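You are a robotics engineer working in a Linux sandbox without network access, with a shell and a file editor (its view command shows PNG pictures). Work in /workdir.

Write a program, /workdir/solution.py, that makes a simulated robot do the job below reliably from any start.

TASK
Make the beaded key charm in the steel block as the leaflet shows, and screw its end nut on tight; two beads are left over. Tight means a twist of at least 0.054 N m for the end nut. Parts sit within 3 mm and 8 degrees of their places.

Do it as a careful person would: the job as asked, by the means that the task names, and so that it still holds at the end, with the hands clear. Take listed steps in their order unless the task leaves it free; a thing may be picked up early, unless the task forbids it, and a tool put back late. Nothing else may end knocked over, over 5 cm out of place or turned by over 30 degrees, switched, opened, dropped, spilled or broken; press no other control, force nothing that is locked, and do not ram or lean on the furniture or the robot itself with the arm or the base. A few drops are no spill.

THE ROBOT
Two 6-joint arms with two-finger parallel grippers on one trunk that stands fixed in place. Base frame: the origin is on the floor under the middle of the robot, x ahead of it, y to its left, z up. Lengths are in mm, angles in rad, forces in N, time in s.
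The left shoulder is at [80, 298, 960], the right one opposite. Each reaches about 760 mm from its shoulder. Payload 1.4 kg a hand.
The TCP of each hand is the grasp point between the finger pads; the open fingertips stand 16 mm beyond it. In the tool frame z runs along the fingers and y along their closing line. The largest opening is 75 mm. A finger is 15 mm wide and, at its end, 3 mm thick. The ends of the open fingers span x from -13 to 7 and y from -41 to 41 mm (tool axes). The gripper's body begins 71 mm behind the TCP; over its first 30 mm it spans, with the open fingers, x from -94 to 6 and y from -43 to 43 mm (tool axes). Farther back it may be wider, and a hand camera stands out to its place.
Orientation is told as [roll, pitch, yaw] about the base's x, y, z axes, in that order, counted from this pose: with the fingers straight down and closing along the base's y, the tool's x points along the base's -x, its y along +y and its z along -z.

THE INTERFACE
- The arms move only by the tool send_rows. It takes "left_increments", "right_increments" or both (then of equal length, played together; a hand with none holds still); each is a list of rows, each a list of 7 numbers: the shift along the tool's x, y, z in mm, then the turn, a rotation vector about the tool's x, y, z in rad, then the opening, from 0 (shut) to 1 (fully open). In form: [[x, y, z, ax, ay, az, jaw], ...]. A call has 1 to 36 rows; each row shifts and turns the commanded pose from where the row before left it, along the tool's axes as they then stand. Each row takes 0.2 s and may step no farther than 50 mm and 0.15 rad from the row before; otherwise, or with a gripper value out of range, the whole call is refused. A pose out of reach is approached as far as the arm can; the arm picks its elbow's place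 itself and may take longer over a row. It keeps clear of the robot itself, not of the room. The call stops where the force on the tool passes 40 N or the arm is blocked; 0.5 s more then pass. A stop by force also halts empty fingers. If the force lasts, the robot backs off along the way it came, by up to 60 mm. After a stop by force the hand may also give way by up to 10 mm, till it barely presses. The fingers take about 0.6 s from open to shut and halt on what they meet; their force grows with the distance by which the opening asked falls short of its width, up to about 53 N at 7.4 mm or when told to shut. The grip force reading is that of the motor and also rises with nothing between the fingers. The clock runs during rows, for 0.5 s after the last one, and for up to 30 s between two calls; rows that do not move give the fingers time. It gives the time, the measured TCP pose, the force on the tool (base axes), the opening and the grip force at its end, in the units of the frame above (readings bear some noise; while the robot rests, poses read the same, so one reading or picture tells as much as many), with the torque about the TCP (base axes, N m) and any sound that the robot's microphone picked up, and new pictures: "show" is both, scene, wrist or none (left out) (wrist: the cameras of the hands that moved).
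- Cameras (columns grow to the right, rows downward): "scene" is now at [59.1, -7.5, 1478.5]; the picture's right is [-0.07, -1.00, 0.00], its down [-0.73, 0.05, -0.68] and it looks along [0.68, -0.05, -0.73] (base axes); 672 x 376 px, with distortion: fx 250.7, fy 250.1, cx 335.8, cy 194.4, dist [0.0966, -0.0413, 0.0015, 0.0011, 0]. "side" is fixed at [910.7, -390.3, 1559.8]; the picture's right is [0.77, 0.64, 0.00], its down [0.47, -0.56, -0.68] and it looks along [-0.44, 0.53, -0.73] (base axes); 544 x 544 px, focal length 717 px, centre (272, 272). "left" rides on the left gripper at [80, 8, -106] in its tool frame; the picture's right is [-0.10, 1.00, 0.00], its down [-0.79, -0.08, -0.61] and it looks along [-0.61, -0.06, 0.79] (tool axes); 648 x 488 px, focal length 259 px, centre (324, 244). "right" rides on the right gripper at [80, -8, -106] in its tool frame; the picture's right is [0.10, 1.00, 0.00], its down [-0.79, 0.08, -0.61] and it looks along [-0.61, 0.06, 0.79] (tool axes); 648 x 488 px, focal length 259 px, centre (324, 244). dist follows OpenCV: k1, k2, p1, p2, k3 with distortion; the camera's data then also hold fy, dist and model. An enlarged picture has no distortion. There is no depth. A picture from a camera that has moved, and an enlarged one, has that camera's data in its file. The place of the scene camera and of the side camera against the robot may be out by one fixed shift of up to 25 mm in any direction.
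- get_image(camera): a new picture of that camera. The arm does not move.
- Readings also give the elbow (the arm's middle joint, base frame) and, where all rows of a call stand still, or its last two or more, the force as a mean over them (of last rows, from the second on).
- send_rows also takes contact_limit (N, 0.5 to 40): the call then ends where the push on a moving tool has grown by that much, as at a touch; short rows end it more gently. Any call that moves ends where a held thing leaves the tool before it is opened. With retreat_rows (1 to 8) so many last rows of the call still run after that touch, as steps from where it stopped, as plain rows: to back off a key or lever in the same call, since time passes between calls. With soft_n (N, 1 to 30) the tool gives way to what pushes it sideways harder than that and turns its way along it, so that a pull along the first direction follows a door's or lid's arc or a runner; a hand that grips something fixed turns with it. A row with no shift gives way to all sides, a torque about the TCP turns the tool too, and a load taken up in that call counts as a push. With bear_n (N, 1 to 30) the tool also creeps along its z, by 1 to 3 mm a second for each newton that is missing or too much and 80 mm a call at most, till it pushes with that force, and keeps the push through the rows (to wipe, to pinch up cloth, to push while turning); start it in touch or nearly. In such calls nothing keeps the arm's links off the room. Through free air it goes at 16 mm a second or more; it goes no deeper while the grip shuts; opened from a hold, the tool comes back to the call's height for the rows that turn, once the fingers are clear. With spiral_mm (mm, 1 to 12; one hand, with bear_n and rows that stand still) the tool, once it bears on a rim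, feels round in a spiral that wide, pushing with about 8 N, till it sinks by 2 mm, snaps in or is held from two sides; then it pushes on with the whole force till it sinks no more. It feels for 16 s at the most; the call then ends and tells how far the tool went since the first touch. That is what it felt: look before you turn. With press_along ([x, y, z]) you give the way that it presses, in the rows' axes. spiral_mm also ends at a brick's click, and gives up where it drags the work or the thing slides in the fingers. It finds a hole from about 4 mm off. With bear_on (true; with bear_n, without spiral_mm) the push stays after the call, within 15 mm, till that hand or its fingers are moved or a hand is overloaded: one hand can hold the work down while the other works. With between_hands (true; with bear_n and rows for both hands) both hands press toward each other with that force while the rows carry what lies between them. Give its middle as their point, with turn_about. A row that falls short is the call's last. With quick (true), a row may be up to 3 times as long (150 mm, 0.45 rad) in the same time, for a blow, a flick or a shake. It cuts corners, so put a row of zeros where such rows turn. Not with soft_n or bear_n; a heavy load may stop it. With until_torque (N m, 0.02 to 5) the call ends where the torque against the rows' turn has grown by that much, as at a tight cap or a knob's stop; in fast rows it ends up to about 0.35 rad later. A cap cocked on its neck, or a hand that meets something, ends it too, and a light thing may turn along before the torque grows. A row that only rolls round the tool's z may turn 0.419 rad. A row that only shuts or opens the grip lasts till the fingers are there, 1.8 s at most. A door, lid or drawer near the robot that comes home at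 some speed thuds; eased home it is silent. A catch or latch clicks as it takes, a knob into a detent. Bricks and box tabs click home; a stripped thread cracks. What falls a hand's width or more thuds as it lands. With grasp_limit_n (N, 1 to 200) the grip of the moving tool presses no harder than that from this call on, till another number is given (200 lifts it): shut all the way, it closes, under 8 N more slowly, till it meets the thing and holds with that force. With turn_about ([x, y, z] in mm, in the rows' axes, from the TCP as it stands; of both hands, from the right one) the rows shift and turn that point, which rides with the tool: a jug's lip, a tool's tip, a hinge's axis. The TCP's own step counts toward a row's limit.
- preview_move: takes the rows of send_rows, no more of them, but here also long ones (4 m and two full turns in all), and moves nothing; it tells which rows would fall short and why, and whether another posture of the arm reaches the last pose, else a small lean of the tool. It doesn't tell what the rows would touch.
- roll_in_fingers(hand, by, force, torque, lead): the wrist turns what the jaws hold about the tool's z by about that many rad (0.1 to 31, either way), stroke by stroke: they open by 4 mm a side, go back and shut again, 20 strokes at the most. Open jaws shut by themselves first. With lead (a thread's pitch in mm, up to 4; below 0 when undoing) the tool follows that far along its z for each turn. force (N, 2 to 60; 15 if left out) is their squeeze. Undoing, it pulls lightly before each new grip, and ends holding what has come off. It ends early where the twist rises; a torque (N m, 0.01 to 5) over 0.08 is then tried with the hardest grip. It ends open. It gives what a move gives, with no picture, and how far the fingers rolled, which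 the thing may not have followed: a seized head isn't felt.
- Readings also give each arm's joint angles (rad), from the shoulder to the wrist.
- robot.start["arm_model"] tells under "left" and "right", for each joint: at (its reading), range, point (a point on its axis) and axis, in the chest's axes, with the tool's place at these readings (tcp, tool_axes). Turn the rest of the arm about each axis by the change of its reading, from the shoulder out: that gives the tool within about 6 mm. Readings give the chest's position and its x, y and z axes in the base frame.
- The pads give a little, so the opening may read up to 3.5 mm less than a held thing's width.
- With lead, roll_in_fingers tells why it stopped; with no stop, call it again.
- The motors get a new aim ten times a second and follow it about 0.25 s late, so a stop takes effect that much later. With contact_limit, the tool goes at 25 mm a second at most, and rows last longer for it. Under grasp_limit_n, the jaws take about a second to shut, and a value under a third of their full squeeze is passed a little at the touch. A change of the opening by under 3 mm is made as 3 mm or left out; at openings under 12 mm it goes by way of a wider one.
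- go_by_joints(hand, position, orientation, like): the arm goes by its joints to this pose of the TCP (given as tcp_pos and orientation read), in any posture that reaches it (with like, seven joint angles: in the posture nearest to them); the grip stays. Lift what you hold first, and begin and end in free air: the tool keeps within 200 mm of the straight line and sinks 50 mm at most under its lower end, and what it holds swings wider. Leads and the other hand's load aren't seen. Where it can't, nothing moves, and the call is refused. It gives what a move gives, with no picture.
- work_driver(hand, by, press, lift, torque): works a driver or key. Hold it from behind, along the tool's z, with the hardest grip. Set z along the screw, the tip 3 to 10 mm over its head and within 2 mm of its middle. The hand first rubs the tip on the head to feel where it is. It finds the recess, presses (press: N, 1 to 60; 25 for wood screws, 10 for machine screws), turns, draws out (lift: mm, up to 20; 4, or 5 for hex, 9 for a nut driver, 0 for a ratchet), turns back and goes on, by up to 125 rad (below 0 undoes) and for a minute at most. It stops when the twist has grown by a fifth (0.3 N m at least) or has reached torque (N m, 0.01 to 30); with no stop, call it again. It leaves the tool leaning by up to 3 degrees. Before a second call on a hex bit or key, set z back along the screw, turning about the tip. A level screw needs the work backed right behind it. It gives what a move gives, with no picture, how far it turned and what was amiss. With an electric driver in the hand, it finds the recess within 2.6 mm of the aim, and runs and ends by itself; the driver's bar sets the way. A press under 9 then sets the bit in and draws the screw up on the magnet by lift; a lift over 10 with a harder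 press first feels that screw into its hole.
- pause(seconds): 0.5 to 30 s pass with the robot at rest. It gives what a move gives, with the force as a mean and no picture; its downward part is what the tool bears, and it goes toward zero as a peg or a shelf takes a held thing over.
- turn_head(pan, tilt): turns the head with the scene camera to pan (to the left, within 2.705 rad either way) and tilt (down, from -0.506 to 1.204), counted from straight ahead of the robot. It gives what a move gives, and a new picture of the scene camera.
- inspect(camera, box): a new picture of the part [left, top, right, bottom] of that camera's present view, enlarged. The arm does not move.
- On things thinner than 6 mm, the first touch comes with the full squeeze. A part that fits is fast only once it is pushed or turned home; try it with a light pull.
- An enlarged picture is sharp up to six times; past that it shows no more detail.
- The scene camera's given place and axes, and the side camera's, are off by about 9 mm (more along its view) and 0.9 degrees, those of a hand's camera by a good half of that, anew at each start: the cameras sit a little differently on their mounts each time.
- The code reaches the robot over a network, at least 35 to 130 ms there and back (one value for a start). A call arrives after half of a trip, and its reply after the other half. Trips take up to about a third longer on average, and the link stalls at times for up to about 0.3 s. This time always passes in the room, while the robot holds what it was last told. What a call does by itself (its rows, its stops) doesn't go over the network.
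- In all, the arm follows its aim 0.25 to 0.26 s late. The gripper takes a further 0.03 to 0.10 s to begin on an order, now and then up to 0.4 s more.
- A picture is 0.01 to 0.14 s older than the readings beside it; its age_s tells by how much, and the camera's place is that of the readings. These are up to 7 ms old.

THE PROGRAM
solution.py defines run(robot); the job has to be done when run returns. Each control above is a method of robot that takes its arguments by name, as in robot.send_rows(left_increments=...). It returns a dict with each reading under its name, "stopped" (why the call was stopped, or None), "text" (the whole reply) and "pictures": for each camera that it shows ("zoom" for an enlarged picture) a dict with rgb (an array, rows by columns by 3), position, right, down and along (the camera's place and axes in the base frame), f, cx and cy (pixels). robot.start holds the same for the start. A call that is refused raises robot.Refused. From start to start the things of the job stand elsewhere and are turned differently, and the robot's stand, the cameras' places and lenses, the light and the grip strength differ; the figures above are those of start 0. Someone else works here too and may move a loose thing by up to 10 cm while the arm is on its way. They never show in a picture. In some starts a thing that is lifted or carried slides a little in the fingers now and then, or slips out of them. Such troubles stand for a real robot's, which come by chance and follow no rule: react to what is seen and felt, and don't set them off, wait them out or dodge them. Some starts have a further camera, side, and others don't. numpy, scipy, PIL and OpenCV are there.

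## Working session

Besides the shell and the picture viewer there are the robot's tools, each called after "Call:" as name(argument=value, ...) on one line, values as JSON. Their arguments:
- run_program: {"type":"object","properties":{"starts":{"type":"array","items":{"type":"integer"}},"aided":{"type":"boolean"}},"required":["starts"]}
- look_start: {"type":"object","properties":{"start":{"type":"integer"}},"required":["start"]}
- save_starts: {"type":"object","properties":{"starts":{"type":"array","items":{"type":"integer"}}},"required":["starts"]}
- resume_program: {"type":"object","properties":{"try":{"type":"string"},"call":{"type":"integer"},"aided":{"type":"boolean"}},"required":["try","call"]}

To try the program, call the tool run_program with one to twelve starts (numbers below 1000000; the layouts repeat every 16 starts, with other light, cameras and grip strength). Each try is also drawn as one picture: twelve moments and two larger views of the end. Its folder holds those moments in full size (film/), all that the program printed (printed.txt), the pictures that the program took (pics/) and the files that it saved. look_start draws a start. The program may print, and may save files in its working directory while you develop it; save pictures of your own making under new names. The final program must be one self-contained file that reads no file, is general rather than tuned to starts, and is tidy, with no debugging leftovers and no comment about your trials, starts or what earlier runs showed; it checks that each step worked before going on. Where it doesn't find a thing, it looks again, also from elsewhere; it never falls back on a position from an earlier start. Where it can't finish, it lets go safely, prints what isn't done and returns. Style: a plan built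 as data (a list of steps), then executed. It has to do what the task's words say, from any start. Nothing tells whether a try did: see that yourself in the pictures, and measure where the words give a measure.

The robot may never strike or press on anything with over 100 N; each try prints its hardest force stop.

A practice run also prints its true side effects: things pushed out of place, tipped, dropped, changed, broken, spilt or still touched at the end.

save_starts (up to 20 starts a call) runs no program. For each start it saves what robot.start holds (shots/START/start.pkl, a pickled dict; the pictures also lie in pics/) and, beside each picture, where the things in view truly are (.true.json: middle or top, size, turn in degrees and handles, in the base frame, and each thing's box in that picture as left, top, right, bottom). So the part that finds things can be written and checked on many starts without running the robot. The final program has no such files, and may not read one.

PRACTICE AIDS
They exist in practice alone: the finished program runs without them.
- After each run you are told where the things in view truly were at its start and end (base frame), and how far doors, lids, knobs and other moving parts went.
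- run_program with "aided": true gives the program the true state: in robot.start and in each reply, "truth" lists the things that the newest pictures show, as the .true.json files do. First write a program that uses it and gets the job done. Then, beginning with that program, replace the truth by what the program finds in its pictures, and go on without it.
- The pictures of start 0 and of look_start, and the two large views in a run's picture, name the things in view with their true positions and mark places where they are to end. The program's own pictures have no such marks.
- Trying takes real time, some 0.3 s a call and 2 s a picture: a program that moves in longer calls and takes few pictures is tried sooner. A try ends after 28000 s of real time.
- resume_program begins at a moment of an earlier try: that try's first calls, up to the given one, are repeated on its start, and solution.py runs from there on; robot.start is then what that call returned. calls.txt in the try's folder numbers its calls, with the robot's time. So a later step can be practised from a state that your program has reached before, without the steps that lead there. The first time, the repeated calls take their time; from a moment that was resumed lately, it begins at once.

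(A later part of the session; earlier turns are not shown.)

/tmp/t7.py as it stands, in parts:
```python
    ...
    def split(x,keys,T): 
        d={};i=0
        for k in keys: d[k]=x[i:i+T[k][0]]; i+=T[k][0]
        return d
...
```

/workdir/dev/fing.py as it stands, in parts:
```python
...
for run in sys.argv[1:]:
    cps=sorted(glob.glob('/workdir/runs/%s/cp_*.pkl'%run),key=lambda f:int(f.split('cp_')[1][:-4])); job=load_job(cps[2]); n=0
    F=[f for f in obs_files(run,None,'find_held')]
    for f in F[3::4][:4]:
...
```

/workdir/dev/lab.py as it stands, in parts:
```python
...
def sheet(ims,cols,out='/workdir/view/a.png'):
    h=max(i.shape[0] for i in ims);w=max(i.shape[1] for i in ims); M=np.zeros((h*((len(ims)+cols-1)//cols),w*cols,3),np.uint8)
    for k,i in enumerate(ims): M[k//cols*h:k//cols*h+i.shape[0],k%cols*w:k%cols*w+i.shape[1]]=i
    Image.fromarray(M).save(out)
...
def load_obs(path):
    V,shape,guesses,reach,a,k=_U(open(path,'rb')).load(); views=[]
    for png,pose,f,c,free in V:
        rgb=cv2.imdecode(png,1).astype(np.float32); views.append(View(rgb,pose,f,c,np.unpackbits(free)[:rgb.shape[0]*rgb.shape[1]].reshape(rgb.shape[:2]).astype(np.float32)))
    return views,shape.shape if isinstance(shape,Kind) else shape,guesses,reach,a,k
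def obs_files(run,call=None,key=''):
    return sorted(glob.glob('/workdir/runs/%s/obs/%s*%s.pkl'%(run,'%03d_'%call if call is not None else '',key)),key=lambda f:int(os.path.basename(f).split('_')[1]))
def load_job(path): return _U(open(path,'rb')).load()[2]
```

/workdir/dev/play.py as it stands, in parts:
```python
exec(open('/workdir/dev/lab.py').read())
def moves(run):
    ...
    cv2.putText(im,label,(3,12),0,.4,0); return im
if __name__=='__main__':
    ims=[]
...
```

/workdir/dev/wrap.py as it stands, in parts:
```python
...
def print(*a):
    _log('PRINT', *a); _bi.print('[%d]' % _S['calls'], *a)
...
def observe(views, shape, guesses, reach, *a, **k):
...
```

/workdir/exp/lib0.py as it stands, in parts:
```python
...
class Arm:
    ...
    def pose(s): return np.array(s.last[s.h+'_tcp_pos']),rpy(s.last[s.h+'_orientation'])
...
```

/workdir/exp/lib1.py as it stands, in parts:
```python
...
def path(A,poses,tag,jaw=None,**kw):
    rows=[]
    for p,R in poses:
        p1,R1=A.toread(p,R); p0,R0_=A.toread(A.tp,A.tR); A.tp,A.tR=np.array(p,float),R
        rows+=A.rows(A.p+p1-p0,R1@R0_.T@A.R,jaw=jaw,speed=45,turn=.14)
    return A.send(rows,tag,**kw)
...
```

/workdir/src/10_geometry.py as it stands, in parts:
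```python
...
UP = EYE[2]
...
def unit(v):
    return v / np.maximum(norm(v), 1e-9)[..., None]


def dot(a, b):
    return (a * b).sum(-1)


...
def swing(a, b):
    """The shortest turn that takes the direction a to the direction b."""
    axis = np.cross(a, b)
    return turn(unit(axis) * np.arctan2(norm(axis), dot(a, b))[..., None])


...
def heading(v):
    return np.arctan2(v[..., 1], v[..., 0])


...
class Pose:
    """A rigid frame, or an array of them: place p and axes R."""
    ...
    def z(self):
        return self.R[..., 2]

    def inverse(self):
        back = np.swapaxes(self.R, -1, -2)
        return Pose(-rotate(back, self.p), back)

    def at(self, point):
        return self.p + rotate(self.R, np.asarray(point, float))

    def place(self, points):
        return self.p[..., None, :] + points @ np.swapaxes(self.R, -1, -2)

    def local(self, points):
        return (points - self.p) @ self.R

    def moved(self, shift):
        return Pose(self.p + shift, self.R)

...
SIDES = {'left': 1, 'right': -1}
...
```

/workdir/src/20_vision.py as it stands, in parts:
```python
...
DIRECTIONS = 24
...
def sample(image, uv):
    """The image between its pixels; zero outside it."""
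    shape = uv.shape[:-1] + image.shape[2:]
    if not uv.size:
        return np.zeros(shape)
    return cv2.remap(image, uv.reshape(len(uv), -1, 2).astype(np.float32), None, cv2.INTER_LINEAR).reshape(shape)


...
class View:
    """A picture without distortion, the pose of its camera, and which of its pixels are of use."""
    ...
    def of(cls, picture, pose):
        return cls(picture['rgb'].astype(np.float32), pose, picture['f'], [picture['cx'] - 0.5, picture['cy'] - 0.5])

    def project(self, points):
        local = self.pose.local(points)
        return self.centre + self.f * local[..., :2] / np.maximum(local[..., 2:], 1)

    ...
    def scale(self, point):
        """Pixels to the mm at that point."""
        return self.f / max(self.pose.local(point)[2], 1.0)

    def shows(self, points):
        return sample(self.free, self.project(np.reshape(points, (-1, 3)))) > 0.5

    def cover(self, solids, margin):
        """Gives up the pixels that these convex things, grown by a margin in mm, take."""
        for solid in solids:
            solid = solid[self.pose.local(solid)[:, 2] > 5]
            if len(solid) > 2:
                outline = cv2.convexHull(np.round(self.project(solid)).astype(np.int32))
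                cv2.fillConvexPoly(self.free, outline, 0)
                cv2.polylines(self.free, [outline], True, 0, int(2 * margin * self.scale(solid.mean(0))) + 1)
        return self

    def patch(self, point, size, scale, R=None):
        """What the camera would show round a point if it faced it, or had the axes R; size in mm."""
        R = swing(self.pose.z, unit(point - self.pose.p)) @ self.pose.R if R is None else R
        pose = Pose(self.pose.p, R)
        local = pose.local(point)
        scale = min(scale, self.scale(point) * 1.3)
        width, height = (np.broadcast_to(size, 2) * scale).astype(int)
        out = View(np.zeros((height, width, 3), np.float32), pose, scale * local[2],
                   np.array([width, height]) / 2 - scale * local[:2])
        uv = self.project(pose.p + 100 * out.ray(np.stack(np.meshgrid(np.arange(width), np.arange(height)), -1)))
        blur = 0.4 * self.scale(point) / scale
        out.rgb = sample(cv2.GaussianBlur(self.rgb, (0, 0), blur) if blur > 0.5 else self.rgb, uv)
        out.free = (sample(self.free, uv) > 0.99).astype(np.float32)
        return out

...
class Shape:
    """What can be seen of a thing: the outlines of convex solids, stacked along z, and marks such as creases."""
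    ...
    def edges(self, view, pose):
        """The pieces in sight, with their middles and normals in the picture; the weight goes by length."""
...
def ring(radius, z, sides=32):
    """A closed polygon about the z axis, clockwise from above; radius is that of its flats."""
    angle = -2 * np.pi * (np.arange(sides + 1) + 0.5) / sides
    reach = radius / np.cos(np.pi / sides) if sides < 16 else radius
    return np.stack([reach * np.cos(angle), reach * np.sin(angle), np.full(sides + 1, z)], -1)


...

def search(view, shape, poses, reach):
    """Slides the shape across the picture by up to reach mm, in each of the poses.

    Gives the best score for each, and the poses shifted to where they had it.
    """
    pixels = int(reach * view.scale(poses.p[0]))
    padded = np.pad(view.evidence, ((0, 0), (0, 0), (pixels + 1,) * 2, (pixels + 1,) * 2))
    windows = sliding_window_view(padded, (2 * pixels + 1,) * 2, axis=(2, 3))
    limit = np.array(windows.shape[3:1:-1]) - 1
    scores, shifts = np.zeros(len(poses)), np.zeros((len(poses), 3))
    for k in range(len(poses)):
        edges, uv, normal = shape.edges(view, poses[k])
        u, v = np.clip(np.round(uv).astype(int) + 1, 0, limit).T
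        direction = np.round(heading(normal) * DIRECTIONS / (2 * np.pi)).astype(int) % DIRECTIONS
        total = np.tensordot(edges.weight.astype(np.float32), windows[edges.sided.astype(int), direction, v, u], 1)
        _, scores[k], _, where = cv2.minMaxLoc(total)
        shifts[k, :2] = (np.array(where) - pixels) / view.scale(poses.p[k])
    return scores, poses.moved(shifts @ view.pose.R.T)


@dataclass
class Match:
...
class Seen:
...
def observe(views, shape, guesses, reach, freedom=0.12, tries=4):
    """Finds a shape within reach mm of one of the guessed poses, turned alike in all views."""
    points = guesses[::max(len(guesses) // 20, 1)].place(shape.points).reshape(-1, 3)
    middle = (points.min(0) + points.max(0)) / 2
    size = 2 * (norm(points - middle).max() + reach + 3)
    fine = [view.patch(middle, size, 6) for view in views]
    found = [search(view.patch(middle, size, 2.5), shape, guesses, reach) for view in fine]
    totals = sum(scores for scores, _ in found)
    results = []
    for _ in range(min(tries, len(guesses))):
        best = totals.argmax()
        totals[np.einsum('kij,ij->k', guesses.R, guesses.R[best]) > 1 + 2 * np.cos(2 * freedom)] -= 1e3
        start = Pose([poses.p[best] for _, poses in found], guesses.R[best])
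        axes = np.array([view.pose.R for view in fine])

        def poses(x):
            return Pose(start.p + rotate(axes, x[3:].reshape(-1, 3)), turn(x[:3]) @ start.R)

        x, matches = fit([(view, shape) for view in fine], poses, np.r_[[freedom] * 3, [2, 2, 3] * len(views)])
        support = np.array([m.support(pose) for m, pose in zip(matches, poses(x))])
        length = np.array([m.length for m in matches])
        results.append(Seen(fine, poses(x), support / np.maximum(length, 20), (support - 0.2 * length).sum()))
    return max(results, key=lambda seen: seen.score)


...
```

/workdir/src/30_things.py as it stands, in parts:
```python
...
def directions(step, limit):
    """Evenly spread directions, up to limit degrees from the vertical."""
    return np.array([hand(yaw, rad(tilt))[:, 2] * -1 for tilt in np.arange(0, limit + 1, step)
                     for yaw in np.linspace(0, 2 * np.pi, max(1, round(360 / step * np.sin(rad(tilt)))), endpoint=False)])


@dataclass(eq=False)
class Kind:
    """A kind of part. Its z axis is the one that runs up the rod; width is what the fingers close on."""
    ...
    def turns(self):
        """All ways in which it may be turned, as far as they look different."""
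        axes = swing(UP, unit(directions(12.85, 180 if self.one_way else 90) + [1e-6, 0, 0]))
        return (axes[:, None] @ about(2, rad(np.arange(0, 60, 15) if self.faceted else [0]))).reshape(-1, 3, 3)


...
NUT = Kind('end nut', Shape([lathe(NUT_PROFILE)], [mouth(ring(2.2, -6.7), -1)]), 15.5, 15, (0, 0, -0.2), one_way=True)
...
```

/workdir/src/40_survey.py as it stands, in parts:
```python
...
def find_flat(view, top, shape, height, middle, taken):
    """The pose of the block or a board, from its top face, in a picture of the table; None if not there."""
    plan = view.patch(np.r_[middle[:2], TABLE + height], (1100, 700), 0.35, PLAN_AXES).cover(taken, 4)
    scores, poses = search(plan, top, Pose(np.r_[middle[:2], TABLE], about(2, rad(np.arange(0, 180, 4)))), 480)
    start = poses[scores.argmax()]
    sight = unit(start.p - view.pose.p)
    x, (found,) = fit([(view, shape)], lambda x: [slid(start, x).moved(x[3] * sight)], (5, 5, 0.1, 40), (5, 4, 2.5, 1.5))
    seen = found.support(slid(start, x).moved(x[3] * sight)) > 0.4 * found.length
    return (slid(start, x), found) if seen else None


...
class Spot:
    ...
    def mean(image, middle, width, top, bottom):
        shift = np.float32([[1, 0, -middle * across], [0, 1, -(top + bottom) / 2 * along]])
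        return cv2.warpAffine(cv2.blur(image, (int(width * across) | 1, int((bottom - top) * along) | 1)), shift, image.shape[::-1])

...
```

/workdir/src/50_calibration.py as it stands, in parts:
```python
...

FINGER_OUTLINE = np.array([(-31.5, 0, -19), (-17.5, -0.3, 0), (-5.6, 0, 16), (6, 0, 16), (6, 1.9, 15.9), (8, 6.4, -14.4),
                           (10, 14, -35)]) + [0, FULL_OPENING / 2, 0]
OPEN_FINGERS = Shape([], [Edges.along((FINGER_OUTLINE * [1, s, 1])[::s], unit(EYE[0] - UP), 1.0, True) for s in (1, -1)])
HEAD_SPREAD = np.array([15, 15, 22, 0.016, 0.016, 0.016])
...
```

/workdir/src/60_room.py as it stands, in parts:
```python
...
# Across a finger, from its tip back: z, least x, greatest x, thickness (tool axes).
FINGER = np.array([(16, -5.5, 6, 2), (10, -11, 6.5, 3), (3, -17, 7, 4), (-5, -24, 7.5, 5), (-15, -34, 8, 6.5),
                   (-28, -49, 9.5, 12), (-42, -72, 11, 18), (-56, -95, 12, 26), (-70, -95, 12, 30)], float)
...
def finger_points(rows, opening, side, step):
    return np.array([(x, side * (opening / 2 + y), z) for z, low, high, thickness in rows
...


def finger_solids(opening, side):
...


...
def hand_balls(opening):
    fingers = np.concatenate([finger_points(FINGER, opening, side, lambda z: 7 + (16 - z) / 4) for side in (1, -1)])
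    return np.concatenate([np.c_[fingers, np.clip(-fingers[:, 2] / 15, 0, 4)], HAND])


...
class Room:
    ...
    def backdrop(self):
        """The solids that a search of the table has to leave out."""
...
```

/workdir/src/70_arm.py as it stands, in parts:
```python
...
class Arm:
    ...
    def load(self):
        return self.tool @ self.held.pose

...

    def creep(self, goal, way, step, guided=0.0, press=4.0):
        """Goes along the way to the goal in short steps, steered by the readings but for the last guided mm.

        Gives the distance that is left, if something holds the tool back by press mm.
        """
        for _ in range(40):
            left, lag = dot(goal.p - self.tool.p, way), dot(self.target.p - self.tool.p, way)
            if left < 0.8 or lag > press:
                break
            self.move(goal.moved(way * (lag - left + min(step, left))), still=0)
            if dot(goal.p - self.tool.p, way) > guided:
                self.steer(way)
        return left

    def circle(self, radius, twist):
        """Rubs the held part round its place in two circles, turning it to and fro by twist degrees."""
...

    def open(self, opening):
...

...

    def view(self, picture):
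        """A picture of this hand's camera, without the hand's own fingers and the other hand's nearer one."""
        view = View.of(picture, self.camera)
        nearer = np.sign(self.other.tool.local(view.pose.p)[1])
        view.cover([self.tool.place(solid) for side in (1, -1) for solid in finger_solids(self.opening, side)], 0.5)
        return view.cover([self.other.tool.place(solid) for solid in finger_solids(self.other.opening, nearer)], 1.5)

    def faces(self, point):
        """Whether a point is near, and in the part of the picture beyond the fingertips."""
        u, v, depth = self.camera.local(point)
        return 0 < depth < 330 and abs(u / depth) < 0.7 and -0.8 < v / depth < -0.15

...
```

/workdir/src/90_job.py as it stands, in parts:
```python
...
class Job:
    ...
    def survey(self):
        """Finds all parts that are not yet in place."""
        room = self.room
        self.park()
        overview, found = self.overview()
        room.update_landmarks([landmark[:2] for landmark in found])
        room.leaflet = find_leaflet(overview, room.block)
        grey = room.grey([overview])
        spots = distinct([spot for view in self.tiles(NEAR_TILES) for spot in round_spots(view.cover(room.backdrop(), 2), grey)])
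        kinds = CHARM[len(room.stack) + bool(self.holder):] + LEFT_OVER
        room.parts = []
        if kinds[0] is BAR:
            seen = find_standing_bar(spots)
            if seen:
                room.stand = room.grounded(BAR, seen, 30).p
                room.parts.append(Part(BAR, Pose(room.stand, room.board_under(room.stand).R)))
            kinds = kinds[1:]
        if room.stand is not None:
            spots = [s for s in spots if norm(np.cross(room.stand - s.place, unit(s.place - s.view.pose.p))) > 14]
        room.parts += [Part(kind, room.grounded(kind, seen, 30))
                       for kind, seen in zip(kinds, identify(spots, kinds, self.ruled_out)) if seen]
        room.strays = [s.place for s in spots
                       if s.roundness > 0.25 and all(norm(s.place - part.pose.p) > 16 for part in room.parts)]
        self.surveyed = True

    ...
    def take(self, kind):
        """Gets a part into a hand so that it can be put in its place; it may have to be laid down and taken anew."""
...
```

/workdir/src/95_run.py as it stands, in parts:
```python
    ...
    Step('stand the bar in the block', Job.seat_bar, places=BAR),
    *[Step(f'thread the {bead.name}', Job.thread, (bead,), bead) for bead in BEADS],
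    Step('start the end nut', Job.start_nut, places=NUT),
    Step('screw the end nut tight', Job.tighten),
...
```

```bash
cd /workdir; cat > dev/nutlook.py <<'E'
exec(open('/workdir/dev/lab.py').read())
ims=[]
for run,a,b in (('026_start2',378,999),('026_start3',327,999),('026_start5',305,494),('026_start12',397,452)):
    F=[f for f in obs_files(run,None,'examine') if a<=int(os.path.basename(f).split('_')[0])<=b]
    print(run,len(F))
    for f in F[:8]:
        views,shape,g,reach,a_,k=load_obs(f); v=views[-1]; s=observe([v],shape,g,14)
        w=v.patch(s.poses.p[0],30,8); z=170/w.rgb.shape[0]
        im=cv2.resize(np.clip(w.rgb*(0.6+0.4*w.free[...,None]),0,255).astype(np.uint8),None,fx=z,fy=z,interpolation=cv2.INTER_CUBIC)[::-1,::-1].copy()
        sg=unit(s.poses.p[0]-v.pose.p)
        cv2.putText(im,'%s/%s %.0f %.0f %.1f'%(run[9:],os.path.basename(f)[:3],np.degrees(heading(sg)),np.degrees(np.arcsin(-sg[2])),v.scale(s.poses.p[0])),(2,11),0,.38,(255,255,0),1,cv2.LINE_AA); ims.append(im)
sheet(ims,8)
E
python dev/nutlook.py
```

```text
026_start2 22
026_start3 27
026_start5 19
026_start12 4
```

View /workdir/view/a.png

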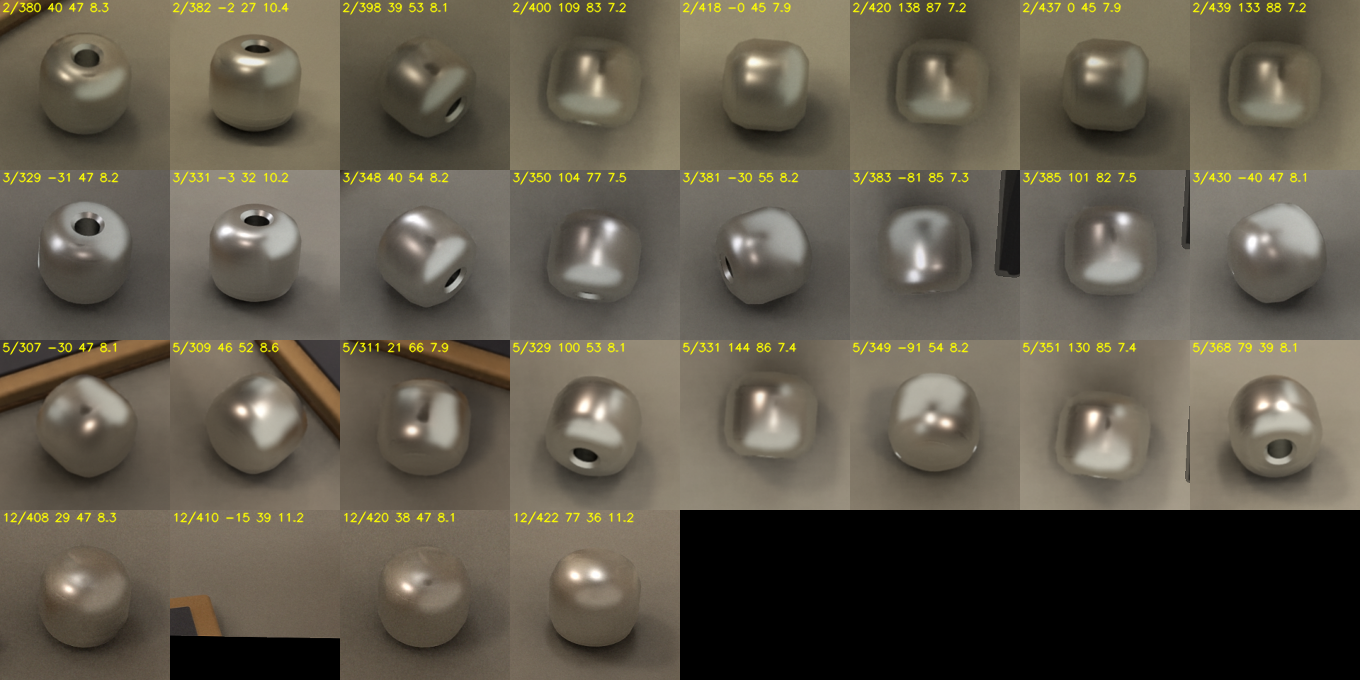

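```bash
cd /workdir
cat > dev/nuthole.py <<'E'
exec(open('/workdir/dev/lab.py').read())
def hole_contrast(view, centre):
    """For each way in which the nut may be turned: how much darker than its rim the view is where its hole would be."""
    grey = np.log(cv2.GaussianBlur(view.rgb.mean(-1), (0, 0), 0.25 * view.scale(centre)) + 10)
    nuts = Pose(centre, NUT.turns)
    hole, rim = (sample(grey, view.project(nuts.place(ring(radius, z, 16)))) for radius, z in ((0.9, -6.9), (3.8, -7.5)))
    facing = dot(nuts.z, unit(centre - view.pose.p))
    return np.percentile(rim, 15, axis=1) - hole.mean(1), facing, view.shows(nuts.at(-7*UP))
ims=[];R=[]
for run,a,b in (('026_start2',378,999),('026_start3',327,999),('026_start5',305,494),('026_start12',397,452),('024_start0',330,999)):
    F=[f for f in obs_files(run,None,'examine') if a<=int(os.path.basename(f).split('_')[0])<=b]
    for f in F:
        views,shape,g,reach,a_,k=load_obs(f); v=views[-1]
        if shape is not NUT.shape: continue
        s=observe([v],shape,g,14)
        c,facing,sh=hole_contrast(s.views[0],s.poses.p[0]); c[(facing<0.25)|~sh]=-1; k=c.argmax()
        w=v.patch(s.poses.p[0],24,8); z=105/w.rgb.shape[0]
        im=cv2.resize(np.clip(w.rgb*(0.6+0.4*w.free[...,None]),0,255).astype(np.uint8),None,fx=z,fy=z,interpolation=cv2.INTER_AREA)
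        cv2.circle(im,tuple((w.project(s.poses.p[0]-7*NUT.turns[k][:,2])*z).astype(int).tolist()),1,(255,0,0),-1)
        im=im[::-1,::-1].copy()
        cv2.putText(im,'%.2f f%.2f'%(c[k],facing[k]),(2,11),0,.38,(255,255,0),1,cv2.LINE_AA); ims.append((c[k],im))
ims.sort(key=lambda t:-t[0]); sheet([i for _,i in ims],13)
E
python dev/nuthole.py
```

```text
(no output)
```

View /workdir/view/a.png

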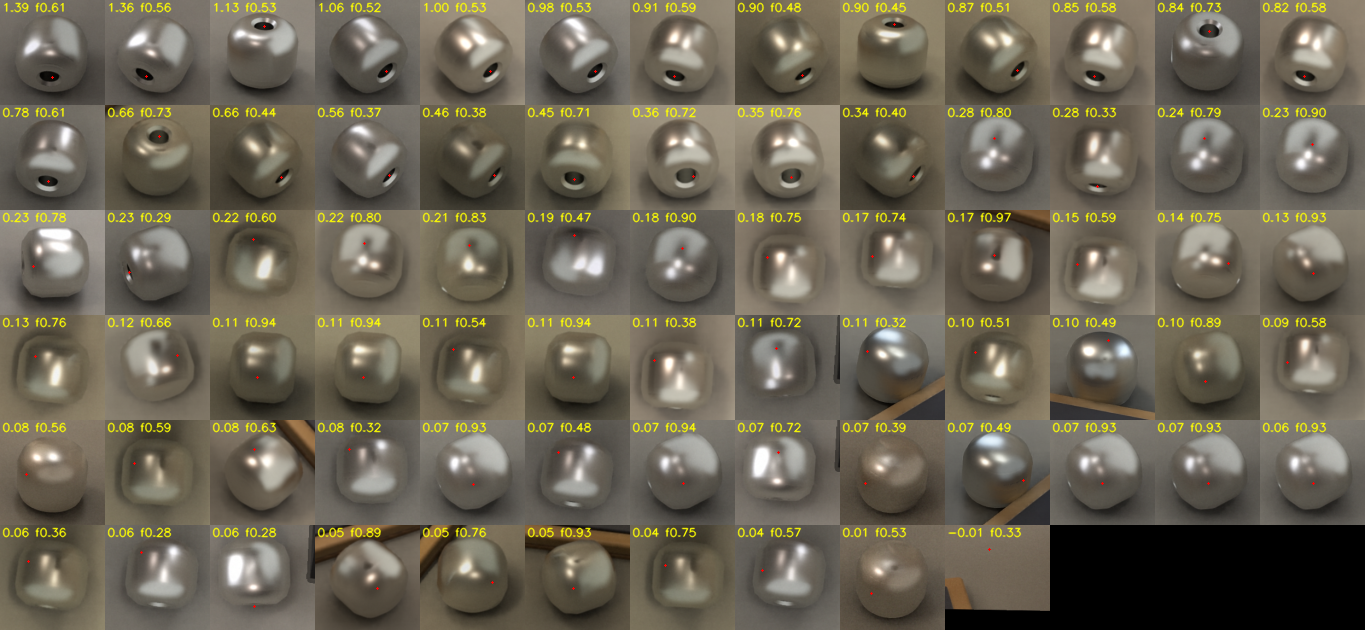

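```bash
cd /workdir; cat > dev/nuthole2.py <<'E'
exec(open('/workdir/dev/lab.py').read())
def hole_contrast(view, centre):
    grey = np.log(cv2.GaussianBlur(view.rgb.mean(-1), (0, 0), 0.15 * view.scale(centre)) + 10)
    axes = directions(3, 180)
    axes = axes[dot(axes, unit(centre - view.pose.p)) > 0.3]
    nuts = Pose(centre, swing(UP, unit(axes+[1e-6,0,0])))
    hole, rim = (sample(grey, view.project(nuts.place(ring(radius, z, 16)))) for radius, z in ((R1, Z1), (R2, Z2)))
    c=np.percentile(rim-hole, PC, axis=1)
    return c, nuts
ims=[];D=[]
if not os.path.exists('/tmp/nutD.pkl'):
  for run,a,b in (('026_start2',378,999),('026_start3',327,999),('026_start5',305,494),('026_start12',397,452),('024_start0',330,999)):
    F=[f for f in obs_files(run,None,'examine') if a<=int(os.path.basename(f).split('_')[0])<=b]
    for f in F:
        views,shape,g,reach,a_,k=load_obs(f); v=views[-1]
        if shape is not NUT.shape: continue
        s=observe([v],shape,g,14); w=s.views[0]; D.append((w.rgb,w.pose.p,w.pose.R,w.f,w.centre,w.free,s.poses.p[0]))
  pickle.dump(D,open('/tmp/nutD.pkl','wb'))
D=[(View(a,Pose(p,R),f,c,fr),x) for a,p,R,f,c,fr,x in pickle.load(open('/tmp/nutD.pkl','rb'))]
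for R1,Z1,R2,Z2,PC in ((1.6,-6.7,2.8,-7.2,15),(1.6,-6.7,2.8,-7.2,50),(1.7,-6.7,2.7,-7.1,30),(1.4,-6.7,2.9,-7.3,30)):
    C=np.sort([hole_contrast(v,x)[0].max() for v,x in D])[::-1]; print(R1,R2,PC,C[14:32])
R1,Z1,R2,Z2,PC=(1.7,-6.7,2.7,-7.1,30)
for v,x in D:
        c,nuts=hole_contrast(v,x); k=c.argmax()
        w=v.patch(x,24,8); z=105/w.rgb.shape[0]
        im=cv2.resize(np.clip(w.rgb*(0.6+0.4*w.free[...,None]),0,255).astype(np.uint8),None,fx=z,fy=z,interpolation=cv2.INTER_AREA)
        cv2.circle(im,tuple((w.project(x-7*nuts.z[k])*z).astype(int).tolist()),1,(255,0,0),-1)
        im=im[::-1,::-1].copy()
        cv2.putText(im,'%.2f f%.2f'%(c[k],dot(nuts.z[k],unit(x-v.pose.p))),(2,11),0,.38,(255,255,0),1,cv2.LINE_AA); ims.append((c[k],im))
ims.sort(key=lambda t:-t[0]); sheet([i for _,i in ims[:39]],13)
E
python dev/nuthole2.py
```

```text
1.6 2.8 15 [0.32 0.18 0.18 0.15 0.14 0.13 0.13 0.12 0.12 0.1  0.1  0.09 0.09 0.09 0.09 0.09 0.08 0.08]
1.6 2.8 50 [1.02 0.9  0.87 0.86 0.75 0.73 0.65 0.49 0.35 0.32 0.26 0.25 0.25 0.25 0.24 0.24 0.24 0.23]
1.7 2.7 30 [0.63 0.6  0.59 0.53 0.49 0.29 0.26 0.26 0.14 0.14 0.14 0.13 0.13 0.13 0.12 0.12 0.12 0.12]
1.4 2.9 30 [0.85 0.71 0.67 0.66 0.58 0.52 0.52 0.44 0.22 0.21 0.21 0.21 0.2  0.2  0.2  0.19 0.19 0.18]
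```

View /workdir/view/a.png

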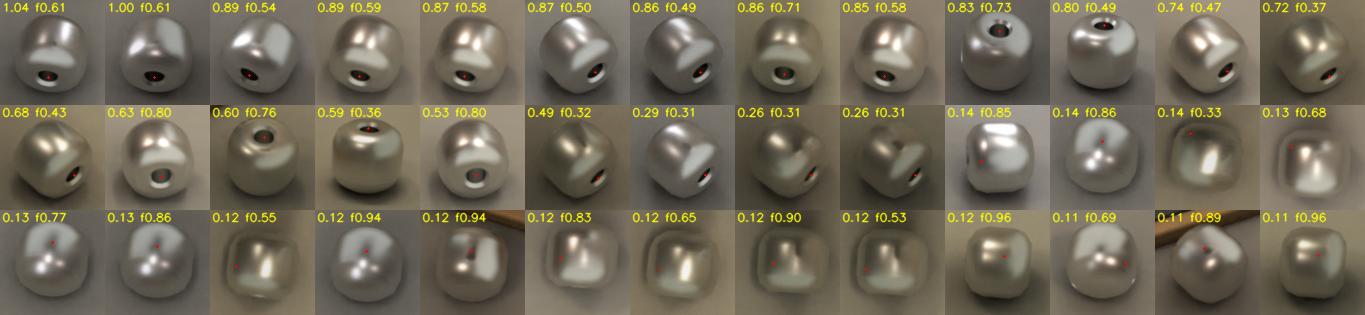

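```bash
cd /workdir; cat > dev/fing2.py <<'E'
exec(open('/workdir/dev/lab.py').read())
import re
def held_sets(runs):
  for run in runs:
    cps=sorted(glob.glob('/workdir/runs/%s/cp_*.pkl'%run),key=lambda f:int(f.split('cp_')[1][:-4])); job=load_job(cps[2])
    L=[(int(l.split()[0]),l.split()[2],float(re.search(r' o (\S+) ',l).group(1))) for l in open('/workdir/runs/%s/log.txt'%run) if re.search(r' o \S+ \S+ F',l)]
    for f in obs_files(run,None,'find_held'):
        views,shape,g,reach,a,k=load_obs(f); call=int(os.path.basename(f).split('_')[0])
        arm=min(job.arms,key=lambda a:-SIDES[a.side]*(views[0].pose.p-views[1].pose.p)[1]); tool=views[0].pose@arm.calibration.eye.inverse()
        tool=tool@Pose([-1.6,0,2.4]); o=[x for c,s,x in L if c<=call and s==arm.side[0]][-1]
        yield run,call,views,shape,g,reach,tool,o,arm
def fingers_shape(opening):
    return Shape([finger_points(FINGER[:5], opening, side, lambda z: 100) for side in (1,-1)], dark=True)
if __name__=='__main__':
  ims=[]; 
  for n,(run,call,views,shape,g,reach,tool,o,arm) in enumerate(held_sets(sys.argv[2:])):
    if n%int(sys.argv[1]): continue
    v=views[1]; v.free[:]=(v.rgb.max(-1)>0)
    F=fingers_shape(o+1.6); e=observe([v],F,tool[None],8,0.02,1); off=e.poses.p[0]-tool.p
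    w=v.patch(tool.at([0,0,6])+off,56,7); z=220/w.rgb.shape[0]
    im=cv2.resize(np.clip(w.rgb*1.5,0,255).astype(np.uint8),None,fx=z,fy=z,interpolation=cv2.INTER_AREA)
    for p in F.edges(w,e.poses[0])[1]: cv2.circle(im,tuple(np.round(((p+.5)*z-.5)*16).astype(int).tolist()),5,(0,255,0),-1,cv2.LINE_AA,4)
    im=im[::-1,::-1].copy()
    cv2.putText(im,'%s/%d q%.2f %s'%(run[9:],call,e.quality[0],np.round(off@v.pose.R,1)),(2,11),0,.36,(255,255,0),1,cv2.LINE_AA); ims.append(im)
  sheet(ims[:24],6)
E
python dev/fing2.py 8 026_start2 026_start3 026_start5 026_start12
```

```text
(no output)
```

View /workdir/view/a.png

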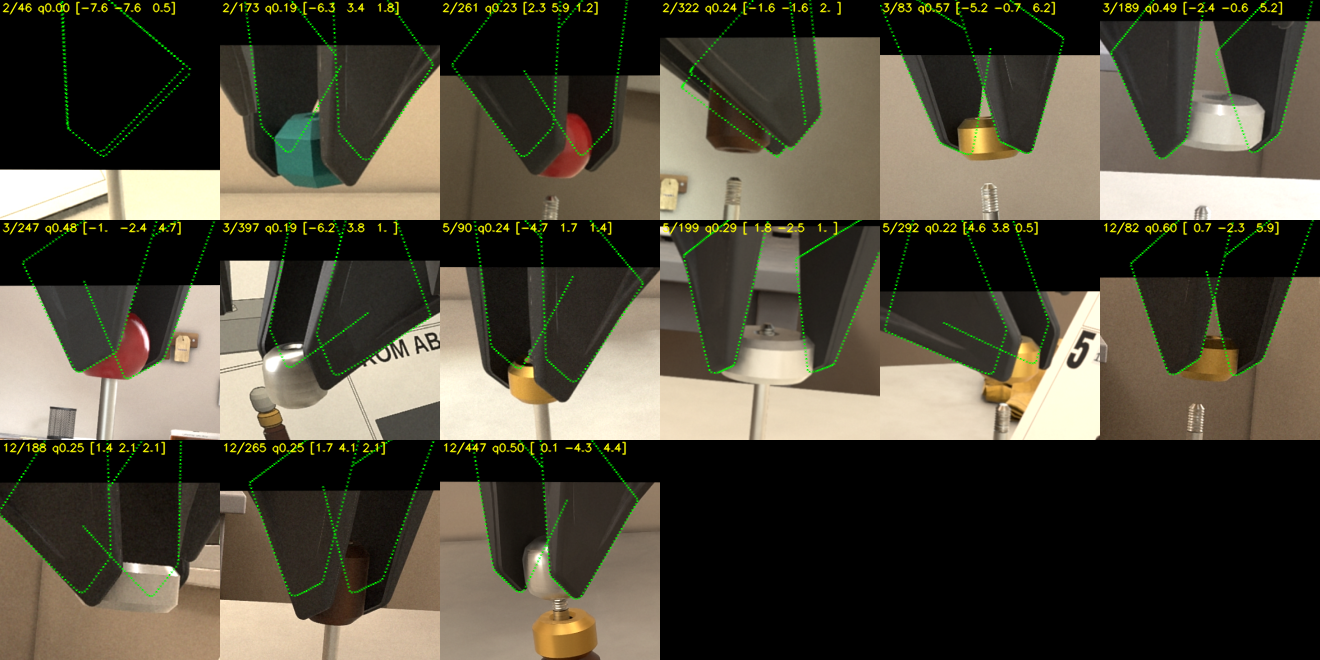

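```bash
cd /workdir; for r in 2 3 5 12; do echo == $r; grep PRINT runs/026_start$r/log.txt | tr -s ' ' | cut -d' ' -f2,5- | sed 's/thread the //; s/start the end nut/NUT/' | cut -c1-90 | tr '\n' ';'; echo; done; grep -h " hold \[" runs/026_start3/log.txt | grep -v grip | tr -s ' ' | cut -c1-140 | head -40
```

```text
== 2
180 teal faceted bead: the teal faceted bead does not go in its place;291 walnut barrel bead: the walnut barrel bead is not made out from both hands;307 walnut barrel bead: the walnut barrel bead does not go in its place;311 walnut barrel bead: the walnut barrel bead is not made out from both hands;400 NUT: the end nut is not where it was seen;427 NUT: the fingers missed the end nut;446 NUT: the fingers missed the end nut;466 NUT: the fingers missed the end nut;498 NUT: the end nut is not where it was seen;524 NUT: the fingers missed the end nut;544 NUT: the end nut has slipped from the fingers;587 NUT: the fingers missed the end nut;588 Not done: NUT; screw the end nut tight; take the hands away;
== 3
231 round red bead: the round red bead does not go in its place;363 NUT: the end nut lies wrongly in the fingers;407 NUT: the end nut does not go in its place;412 NUT: the end nut lies wrongly in the fingers;440 NUT: the fingers missed the end nut;529 NUT: the end nut cannot be brought upright;549 NUT: the fingers missed the end nut;585 NUT: the fingers missed the end nut;608 NUT: the fingers missed the end nut;609 Not done: NUT; screw the end nut tight; take the hands away;
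== 5
338 NUT: the fingers missed the end nut;351 NUT: the end nut is not where it was seen;378 NUT: the fingers missed the end nut;428 NUT: the end nut is not where it was seen;447 NUT: the end nut is not where it was seen;592 The charm is made and its nut is tight.;
== 12
283 brass spacer bead: the fingers missed the brass spacer bead;303 brass spacer bead: the fingers missed the brass spacer bead;322 brass spacer bead: the fingers missed the brass spacer bead;376 brass spacer bead: the brass spacer bead does not go in its place;410 NUT: the end nut is not where it was seen;559 The charm is made and its nut is tight.;
 47 88 hold [23. 0.3 46.9] [-50.1 -0.3 -86.5] target [ 0.4 -1.3 2.4] load [-3.7 -0.9 32.3] yaw -0.5 apart 84
 50 89 hold [23.2 0.2 46.3] [-50.1 -0.3 -86.5] target [ 0.4 -1.6 2.1] load [-1.1 0.3 24.4] yaw -0.2 apart 85
 79 121 hold [ 2.9 -0. 12.1] [-37.5 -0.9 -92.7] target [ 0.4 -3.1 115.6] load [-2.4 -2.3 19.6] yaw -120.6 apart 125
 83 123 hold [ 3. -0. 12.1] [-37.4 -0.7 -92.7] target [ 0.6 -2.4 116.3] load [-1.5 -0.5 12.2] yaw -119.8 apart 127
 91 128 hold [ 2.6 0. 12.6] [-37.7 -0.8 -92.6] target [ 0.3 -1.7 112.9] load [-0.1 0.4 -3.1] yaw -119.6 apart 130
 118 167 hold [ 2.2 -0.4 10.7] [-51.1 -0.4 -86. ] target [ -1.4 -3.6 113.2] load [ 2.7 2.2 26.1] yaw -169.8 apart 132
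 122 169 hold [ 2.1 -0.4 10.9] [-51.1 -0.4 -86. ] target [ -2.1 -3.9 113. ] load [ 0.6 -0.3 17.1] yaw -169.9 apart 133
 130 174 hold [ 2.4 -0.4 10.4] [-51.1 -0.4 -86. ] target [ -0.3 -3.4 109.8] load [-0.2 -0.5 1.9] yaw -169.9 apart 136
 155 212 hold [6.5 0. 9.1] [-42.7 -0.1 -90.4] target [ 0.4 -1.9 115.8] load [-2.3 -2. 22.9] yaw 60.1 apart 132
 158 214 hold [6. 0.1 9.7] [-42.5 -0.2 -90.5] target [ 0.2 -1. 115.7] load [-0.2 -1.2 15.5] yaw 60.3 apart 131
 167 220 hold [6. 0.1 9.8] [-42.5 -0.2 -90.5] target [ -0. -0.7 113.3] load [-0.6 -0.2 -1.9] yaw 60.2 apart 134
 189 249 hold [-1.7 -0.3 11.9] [-61.9 2.6 -78.5] target [ -1.9 -4.1 113.6] load [ 1.6 5.2 21.5] yaw -70.3 apart 131
 192 251 hold [-1.7 -0.3 11.9] [-62. 2.6 -78.4] target [ -1.9 -4.2 113.7] load [-0.5 0.6 14.1] yaw -70.2 apart 130
 199 255 hold [-1.5 -0.3 11.6] [-61.9 2.5 -78.5] target [ -1.7 -3. 112.8] load [-0.5 -0.3 -3.9] yaw -70.0 apart 135
 220 278 hold [-1.1 -0.5 14.5] [-50.2 -0.2 -86.5] target [ -1.6 -4.8 112.8] load [ 3.1 -2. 21. ] yaw -70.0 apart 128
 223 279 hold [-0.6 -0.4 14.2] [-50.2 -0.2 -86.5] target [ -1.1 -6.9 111.7] load [-1.2 2.3 15.9] yaw -70.2 apart 127
 226 281 hold [-0.3 -0.4 13.8] [-50.2 -0.2 -86.5] target [ -1.8 -5.1 111.3] load [-0.2 -2. 15.9] yaw -70.2 apart 126
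 235 290 hold [-1.2 -0.4 14.7] [-50.2 -0.2 -86.5] target [ 1.1 -3.7 112.2] load [-1.1 5.4 23.5] yaw -30.0 apart 126
 239 292 hold [-1.2 -0.5 14.9] [-50.2 -0.2 -86.5] target [ 0.9 -3.7 112.4] load [ 0.9 0.7 15.6] yaw -29.6 apart 125
 247 297 hold [-0.6 -0.4 13.5] [-50.2 -0.2 -86.5] target [ 0.5 -1.4 109.8] load [-0.4 -0.2 -0. ] yaw -29.5 apart 125
 277 341 hold [-2. -0.4 17.3] [-79.5 -0.8 -60.7] target [ -0.9 -5.7 114.9] load [ 3.7 3.8 25.2] yaw 120.4 apart 133
 281 343 hold [-2.1 -0.4 17.4] [-79.5 -0.6 -60.7] target [ -1.2 -6.1 114.6] load [ 1.1 0.3 19.3] yaw 118.7 apart 132
 289 348 hold [-1.6 -0.4 16.7] [-79.8 -0. -60.3] target [ -1.4 -3.9 112.8] load [-0.6 -1. -0.2] yaw 119.1 apart 135
 310 370 hold [ 1.2 -0.4 16.7] [-50.7 -0.7 -86.2] target [ -1.9 -5. 112.7] load [ 0.3 3.5 17.1] yaw -69.9 apart 130
 314 372 hold [ 1.3 -0.4 16.6] [-50.4 -0.5 -86.3] target [ -1.9 -5. 112.5] load [ 0.1 0.6 12.9] yaw -69.6 apart 129
 323 378 hold [ 1.6 -0.3 16. ] [-50.7 -1. -86.2] target [ -0.1 -3.4 112.5] load [-0.7 -0.1 -7.5] yaw -69.7 apart 133
 363 442 hold [ 3.5 -0. 10.3] [93.4 -0.6 35.6] target [ -1.6 -5. 112.8] load [-1.9 -1.8 22.7] yaw -119.6 apart 133
 397 496 hold [ 2.9 0.1 15.5] [-95.8 3.6 -28.6] target [ 2.3 -4.3 112.5] load [-1. 4.8 19.8] yaw -80.7 apart 133
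 401 498 hold [ 2.2 0.2 16.6] [-96.2 4.4 -26.8] target [ 3.4 -5.2 112.1] load [-1.4 1.6 15.8] yaw -81.1 apart 135
 404 500 hold [ 2. 0.2 16.8] [-96.4 4.7 -26.2] target [ 2.8 -4.6 112.1] load [ 1.9 -1. 16.2] yaw -81.6 apart 136
 412 516 hold [ 4.2 0.1 14.9] [95.2 -0.2 30.7] target [ -2.8 -3. 112.1] load [ 1.6 -0.6 21.3] yaw -148.5 apart 127
```

```bash
cd /workdir; cp -r src /workdir/dev/src_026; python - <<'E'
import re
def sub(f,a,b,n=1):
    s=open('src/'+f).read(); assert s.count(a)>=1,(f,a); 
    if n==1: assert s.count(a)==1,(f,a,s.count(a))
    open('src/'+f,'w').write(s.replace(a,b))
open('tools/sub.py','w').write('''def sub(f,a,b,n=1):
    import glob
    f=glob.glob('/workdir/src/%s*'%f)[0] if f[0].isdigit() else f
    s=open(f).read(); assert s.count(a)==n,(f,a,s.count(a)); open(f,'w').write(s.replace(a,b))
def between(f,a,b,new):
    import glob
    f=glob.glob('/workdir/src/%s*'%f)[0] if f[0].isdigit() else f
    s=open(f).read(); assert s.count(a)==1,(f,a,s.count(a)); i=s.index(a); j=s.index(b,i+1) if b else len(s); open(f,'w').write(s[:i]+new+s[j:])
''')
exec(open('tools/sub.py').read())
# vision
between('20','    def cover(self','    def patch(','''    def without(self, solids, margin):
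        """The view less the pixels that these convex things, grown by a margin in mm, take."""
        free = self.free.copy()
        for solid in solids:
            solid = solid[self.pose.local(solid)[:, 2] > 5]
            if len(solid) > 2:
                outline = cv2.convexHull(np.round(self.project(solid)).astype(np.int32))
                cv2.fillConvexPoly(free, outline, 0)
                cv2.polylines(free, [outline], True, 0, int(2 * margin * self.scale(solid.mean(0))) + 1)
        return View(self.rgb, self.pose, self.f, self.centre, free)

''')
between('20','def search(','@dataclass\nclass Match','''def search(view, shape, poses, reach):
    """Slides the shape over the picture by up to reach mm (or so far across and so far down), in each of the poses.

    Gives the best score for each, and the poses shifted to where they had it.
    """
    pixels = (np.broadcast_to(reach, 2) * view.scale(poses.p[0])).astype(int)
    padded = np.pad(view.evidence, [(0, 0), (0, 0)] + [(n + 1, n + 1) for n in pixels[::-1]])
    windows = sliding_window_view(padded, 2 * pixels[::-1] + 1, axis=(2, 3))
    limit = np.array(windows.shape[3:1:-1]) - 1
    scores, shifts = np.zeros(len(poses)), np.zeros((len(poses), 3))
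    for k in range(len(poses)):
        edges, uv, normal = shape.edges(view, poses[k])
        u, v = np.clip(np.round(uv).astype(int) + 1, 0, limit).T
        direction = np.round(heading(normal) * DIRECTIONS / (2 * np.pi)).astype(int) % DIRECTIONS
        total = np.tensordot(edges.weight.astype(np.float32), windows[edges.sided.astype(int), direction, v, u], 1)
        _, scores[k], _, where = cv2.minMaxLoc(total)
        shifts[k, :2] = (np.array(where) - pixels) / view.scale(poses.p[k])
    return scores, poses.moved(shifts @ view.pose.R.T)


''')
sub('20','''    """Finds a shape within reach mm of one of the guessed poses, turned alike in all views."""''','''    """Finds a shape, turned alike in all views, within reach mm of one of the guessed poses (one reach, or two for each view)."""''')
sub('20','max() + reach + 3)','max() + np.max(reach) + 3)')
sub('20','''    found = [search(view.patch(middle, size, 2.5), shape, guesses, reach) for view in fine]''','''    found = [search(view.patch(middle, size, 2.5), shape, guesses, its_reach)
             for view, its_reach in zip(fine, np.broadcast_to(reach, (len(views), 2)))]''')
sub('40','.cover(taken, 4)','.without(taken, 4)')
sub('90','view.cover(room.backdrop(), 2)','view.without(room.backdrop(), 2)')
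# fingers
between('50','FINGER_OUTLINE =','OPEN_FINGERS','''FINGER_OUTLINE = np.array([(-32.1, 38.3, -19.7), (-17.9, 38, -0.3), (-5.7, 38.3, 16), (6.1, 38.3, 16), (6.1, 40.2, 15.9),
                           (8.2, 44.8, -15), (10.2, 52.6, -36)])
''')
sub('60','np.clip(-fingers[:, 2] / 15, 0, 4)','np.clip(1.5 - fingers[:, 2] / 15, 1.5, 4.5)')
sub('60','''FINGER = np.array([(16, -5.5, 6, 2),''','''FINGER = np.array([(16, -5.7, 6.1, 2.5),''')
between('70','    def view(self, picture)','    def faces(','''    def view(self, picture):
        """A picture of this hand's camera, without the hand's own fingers."""
        fingers = [self.tool.place(solid) for side in (1, -1) for solid in finger_solids(self.opening, side)]
        return View.of(picture, self.camera).without(fingers, 0.5)

    def screened(self, view, shift):
        """A view of the other hand, which shows things shifted by so much, without this hand's nearer finger."""
        nearer = np.sign(self.tool.local(view.pose.p)[1])
        return view.without([self.tool.place(solid) + shift for solid in finger_solids(self.opening, nearer)], 1.2)

''')
sub('70','guided=0.0, press=4.0','guided=0.0, press=6.5')
E
grep -n "HOLDS\|HOLD_COST\|\.cover(" src/*.py dev/wrap.py
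```

```text
src/80_plan.py:6:HOLDS = np.array([(0, 0, 9), (1, 0, 11), (2, 0, 12.5), (3.3, 0, 14), (4.3, 0, 15)])
src/80_plan.py:7:HOLD_COST = np.array([0, 0.1, 0.4, 1.0, 2.2])
src/80_plan.py:50:        axes = axes[np.isfinite(reach_cost(arm, Pose(centre - rotate(axes, HOLDS[1]), axes)))]
src/80_plan.py:51:        tools = Pose(centre - rotate(axes[:, None], HOLDS), axes[:, None])
src/80_plan.py:52:        cost = cost + HOLD_COST + reach_cost(arm, tools) + reach_cost(arm, tools.moved(60 * UP)) + (axes[:, None, 2, 1] / 0.2) ** 2
src/90_job.py:191:        guesses = load.turned(turn(tilt[:, None] * arm.tool.R[:, 1]), arm.tool.at(HOLDS[1])) @ Pose(np.zeros(3), about(2, spin))
src/90_job.py:199:            view.cover([pose.place(kind.points)], 0.5)
```

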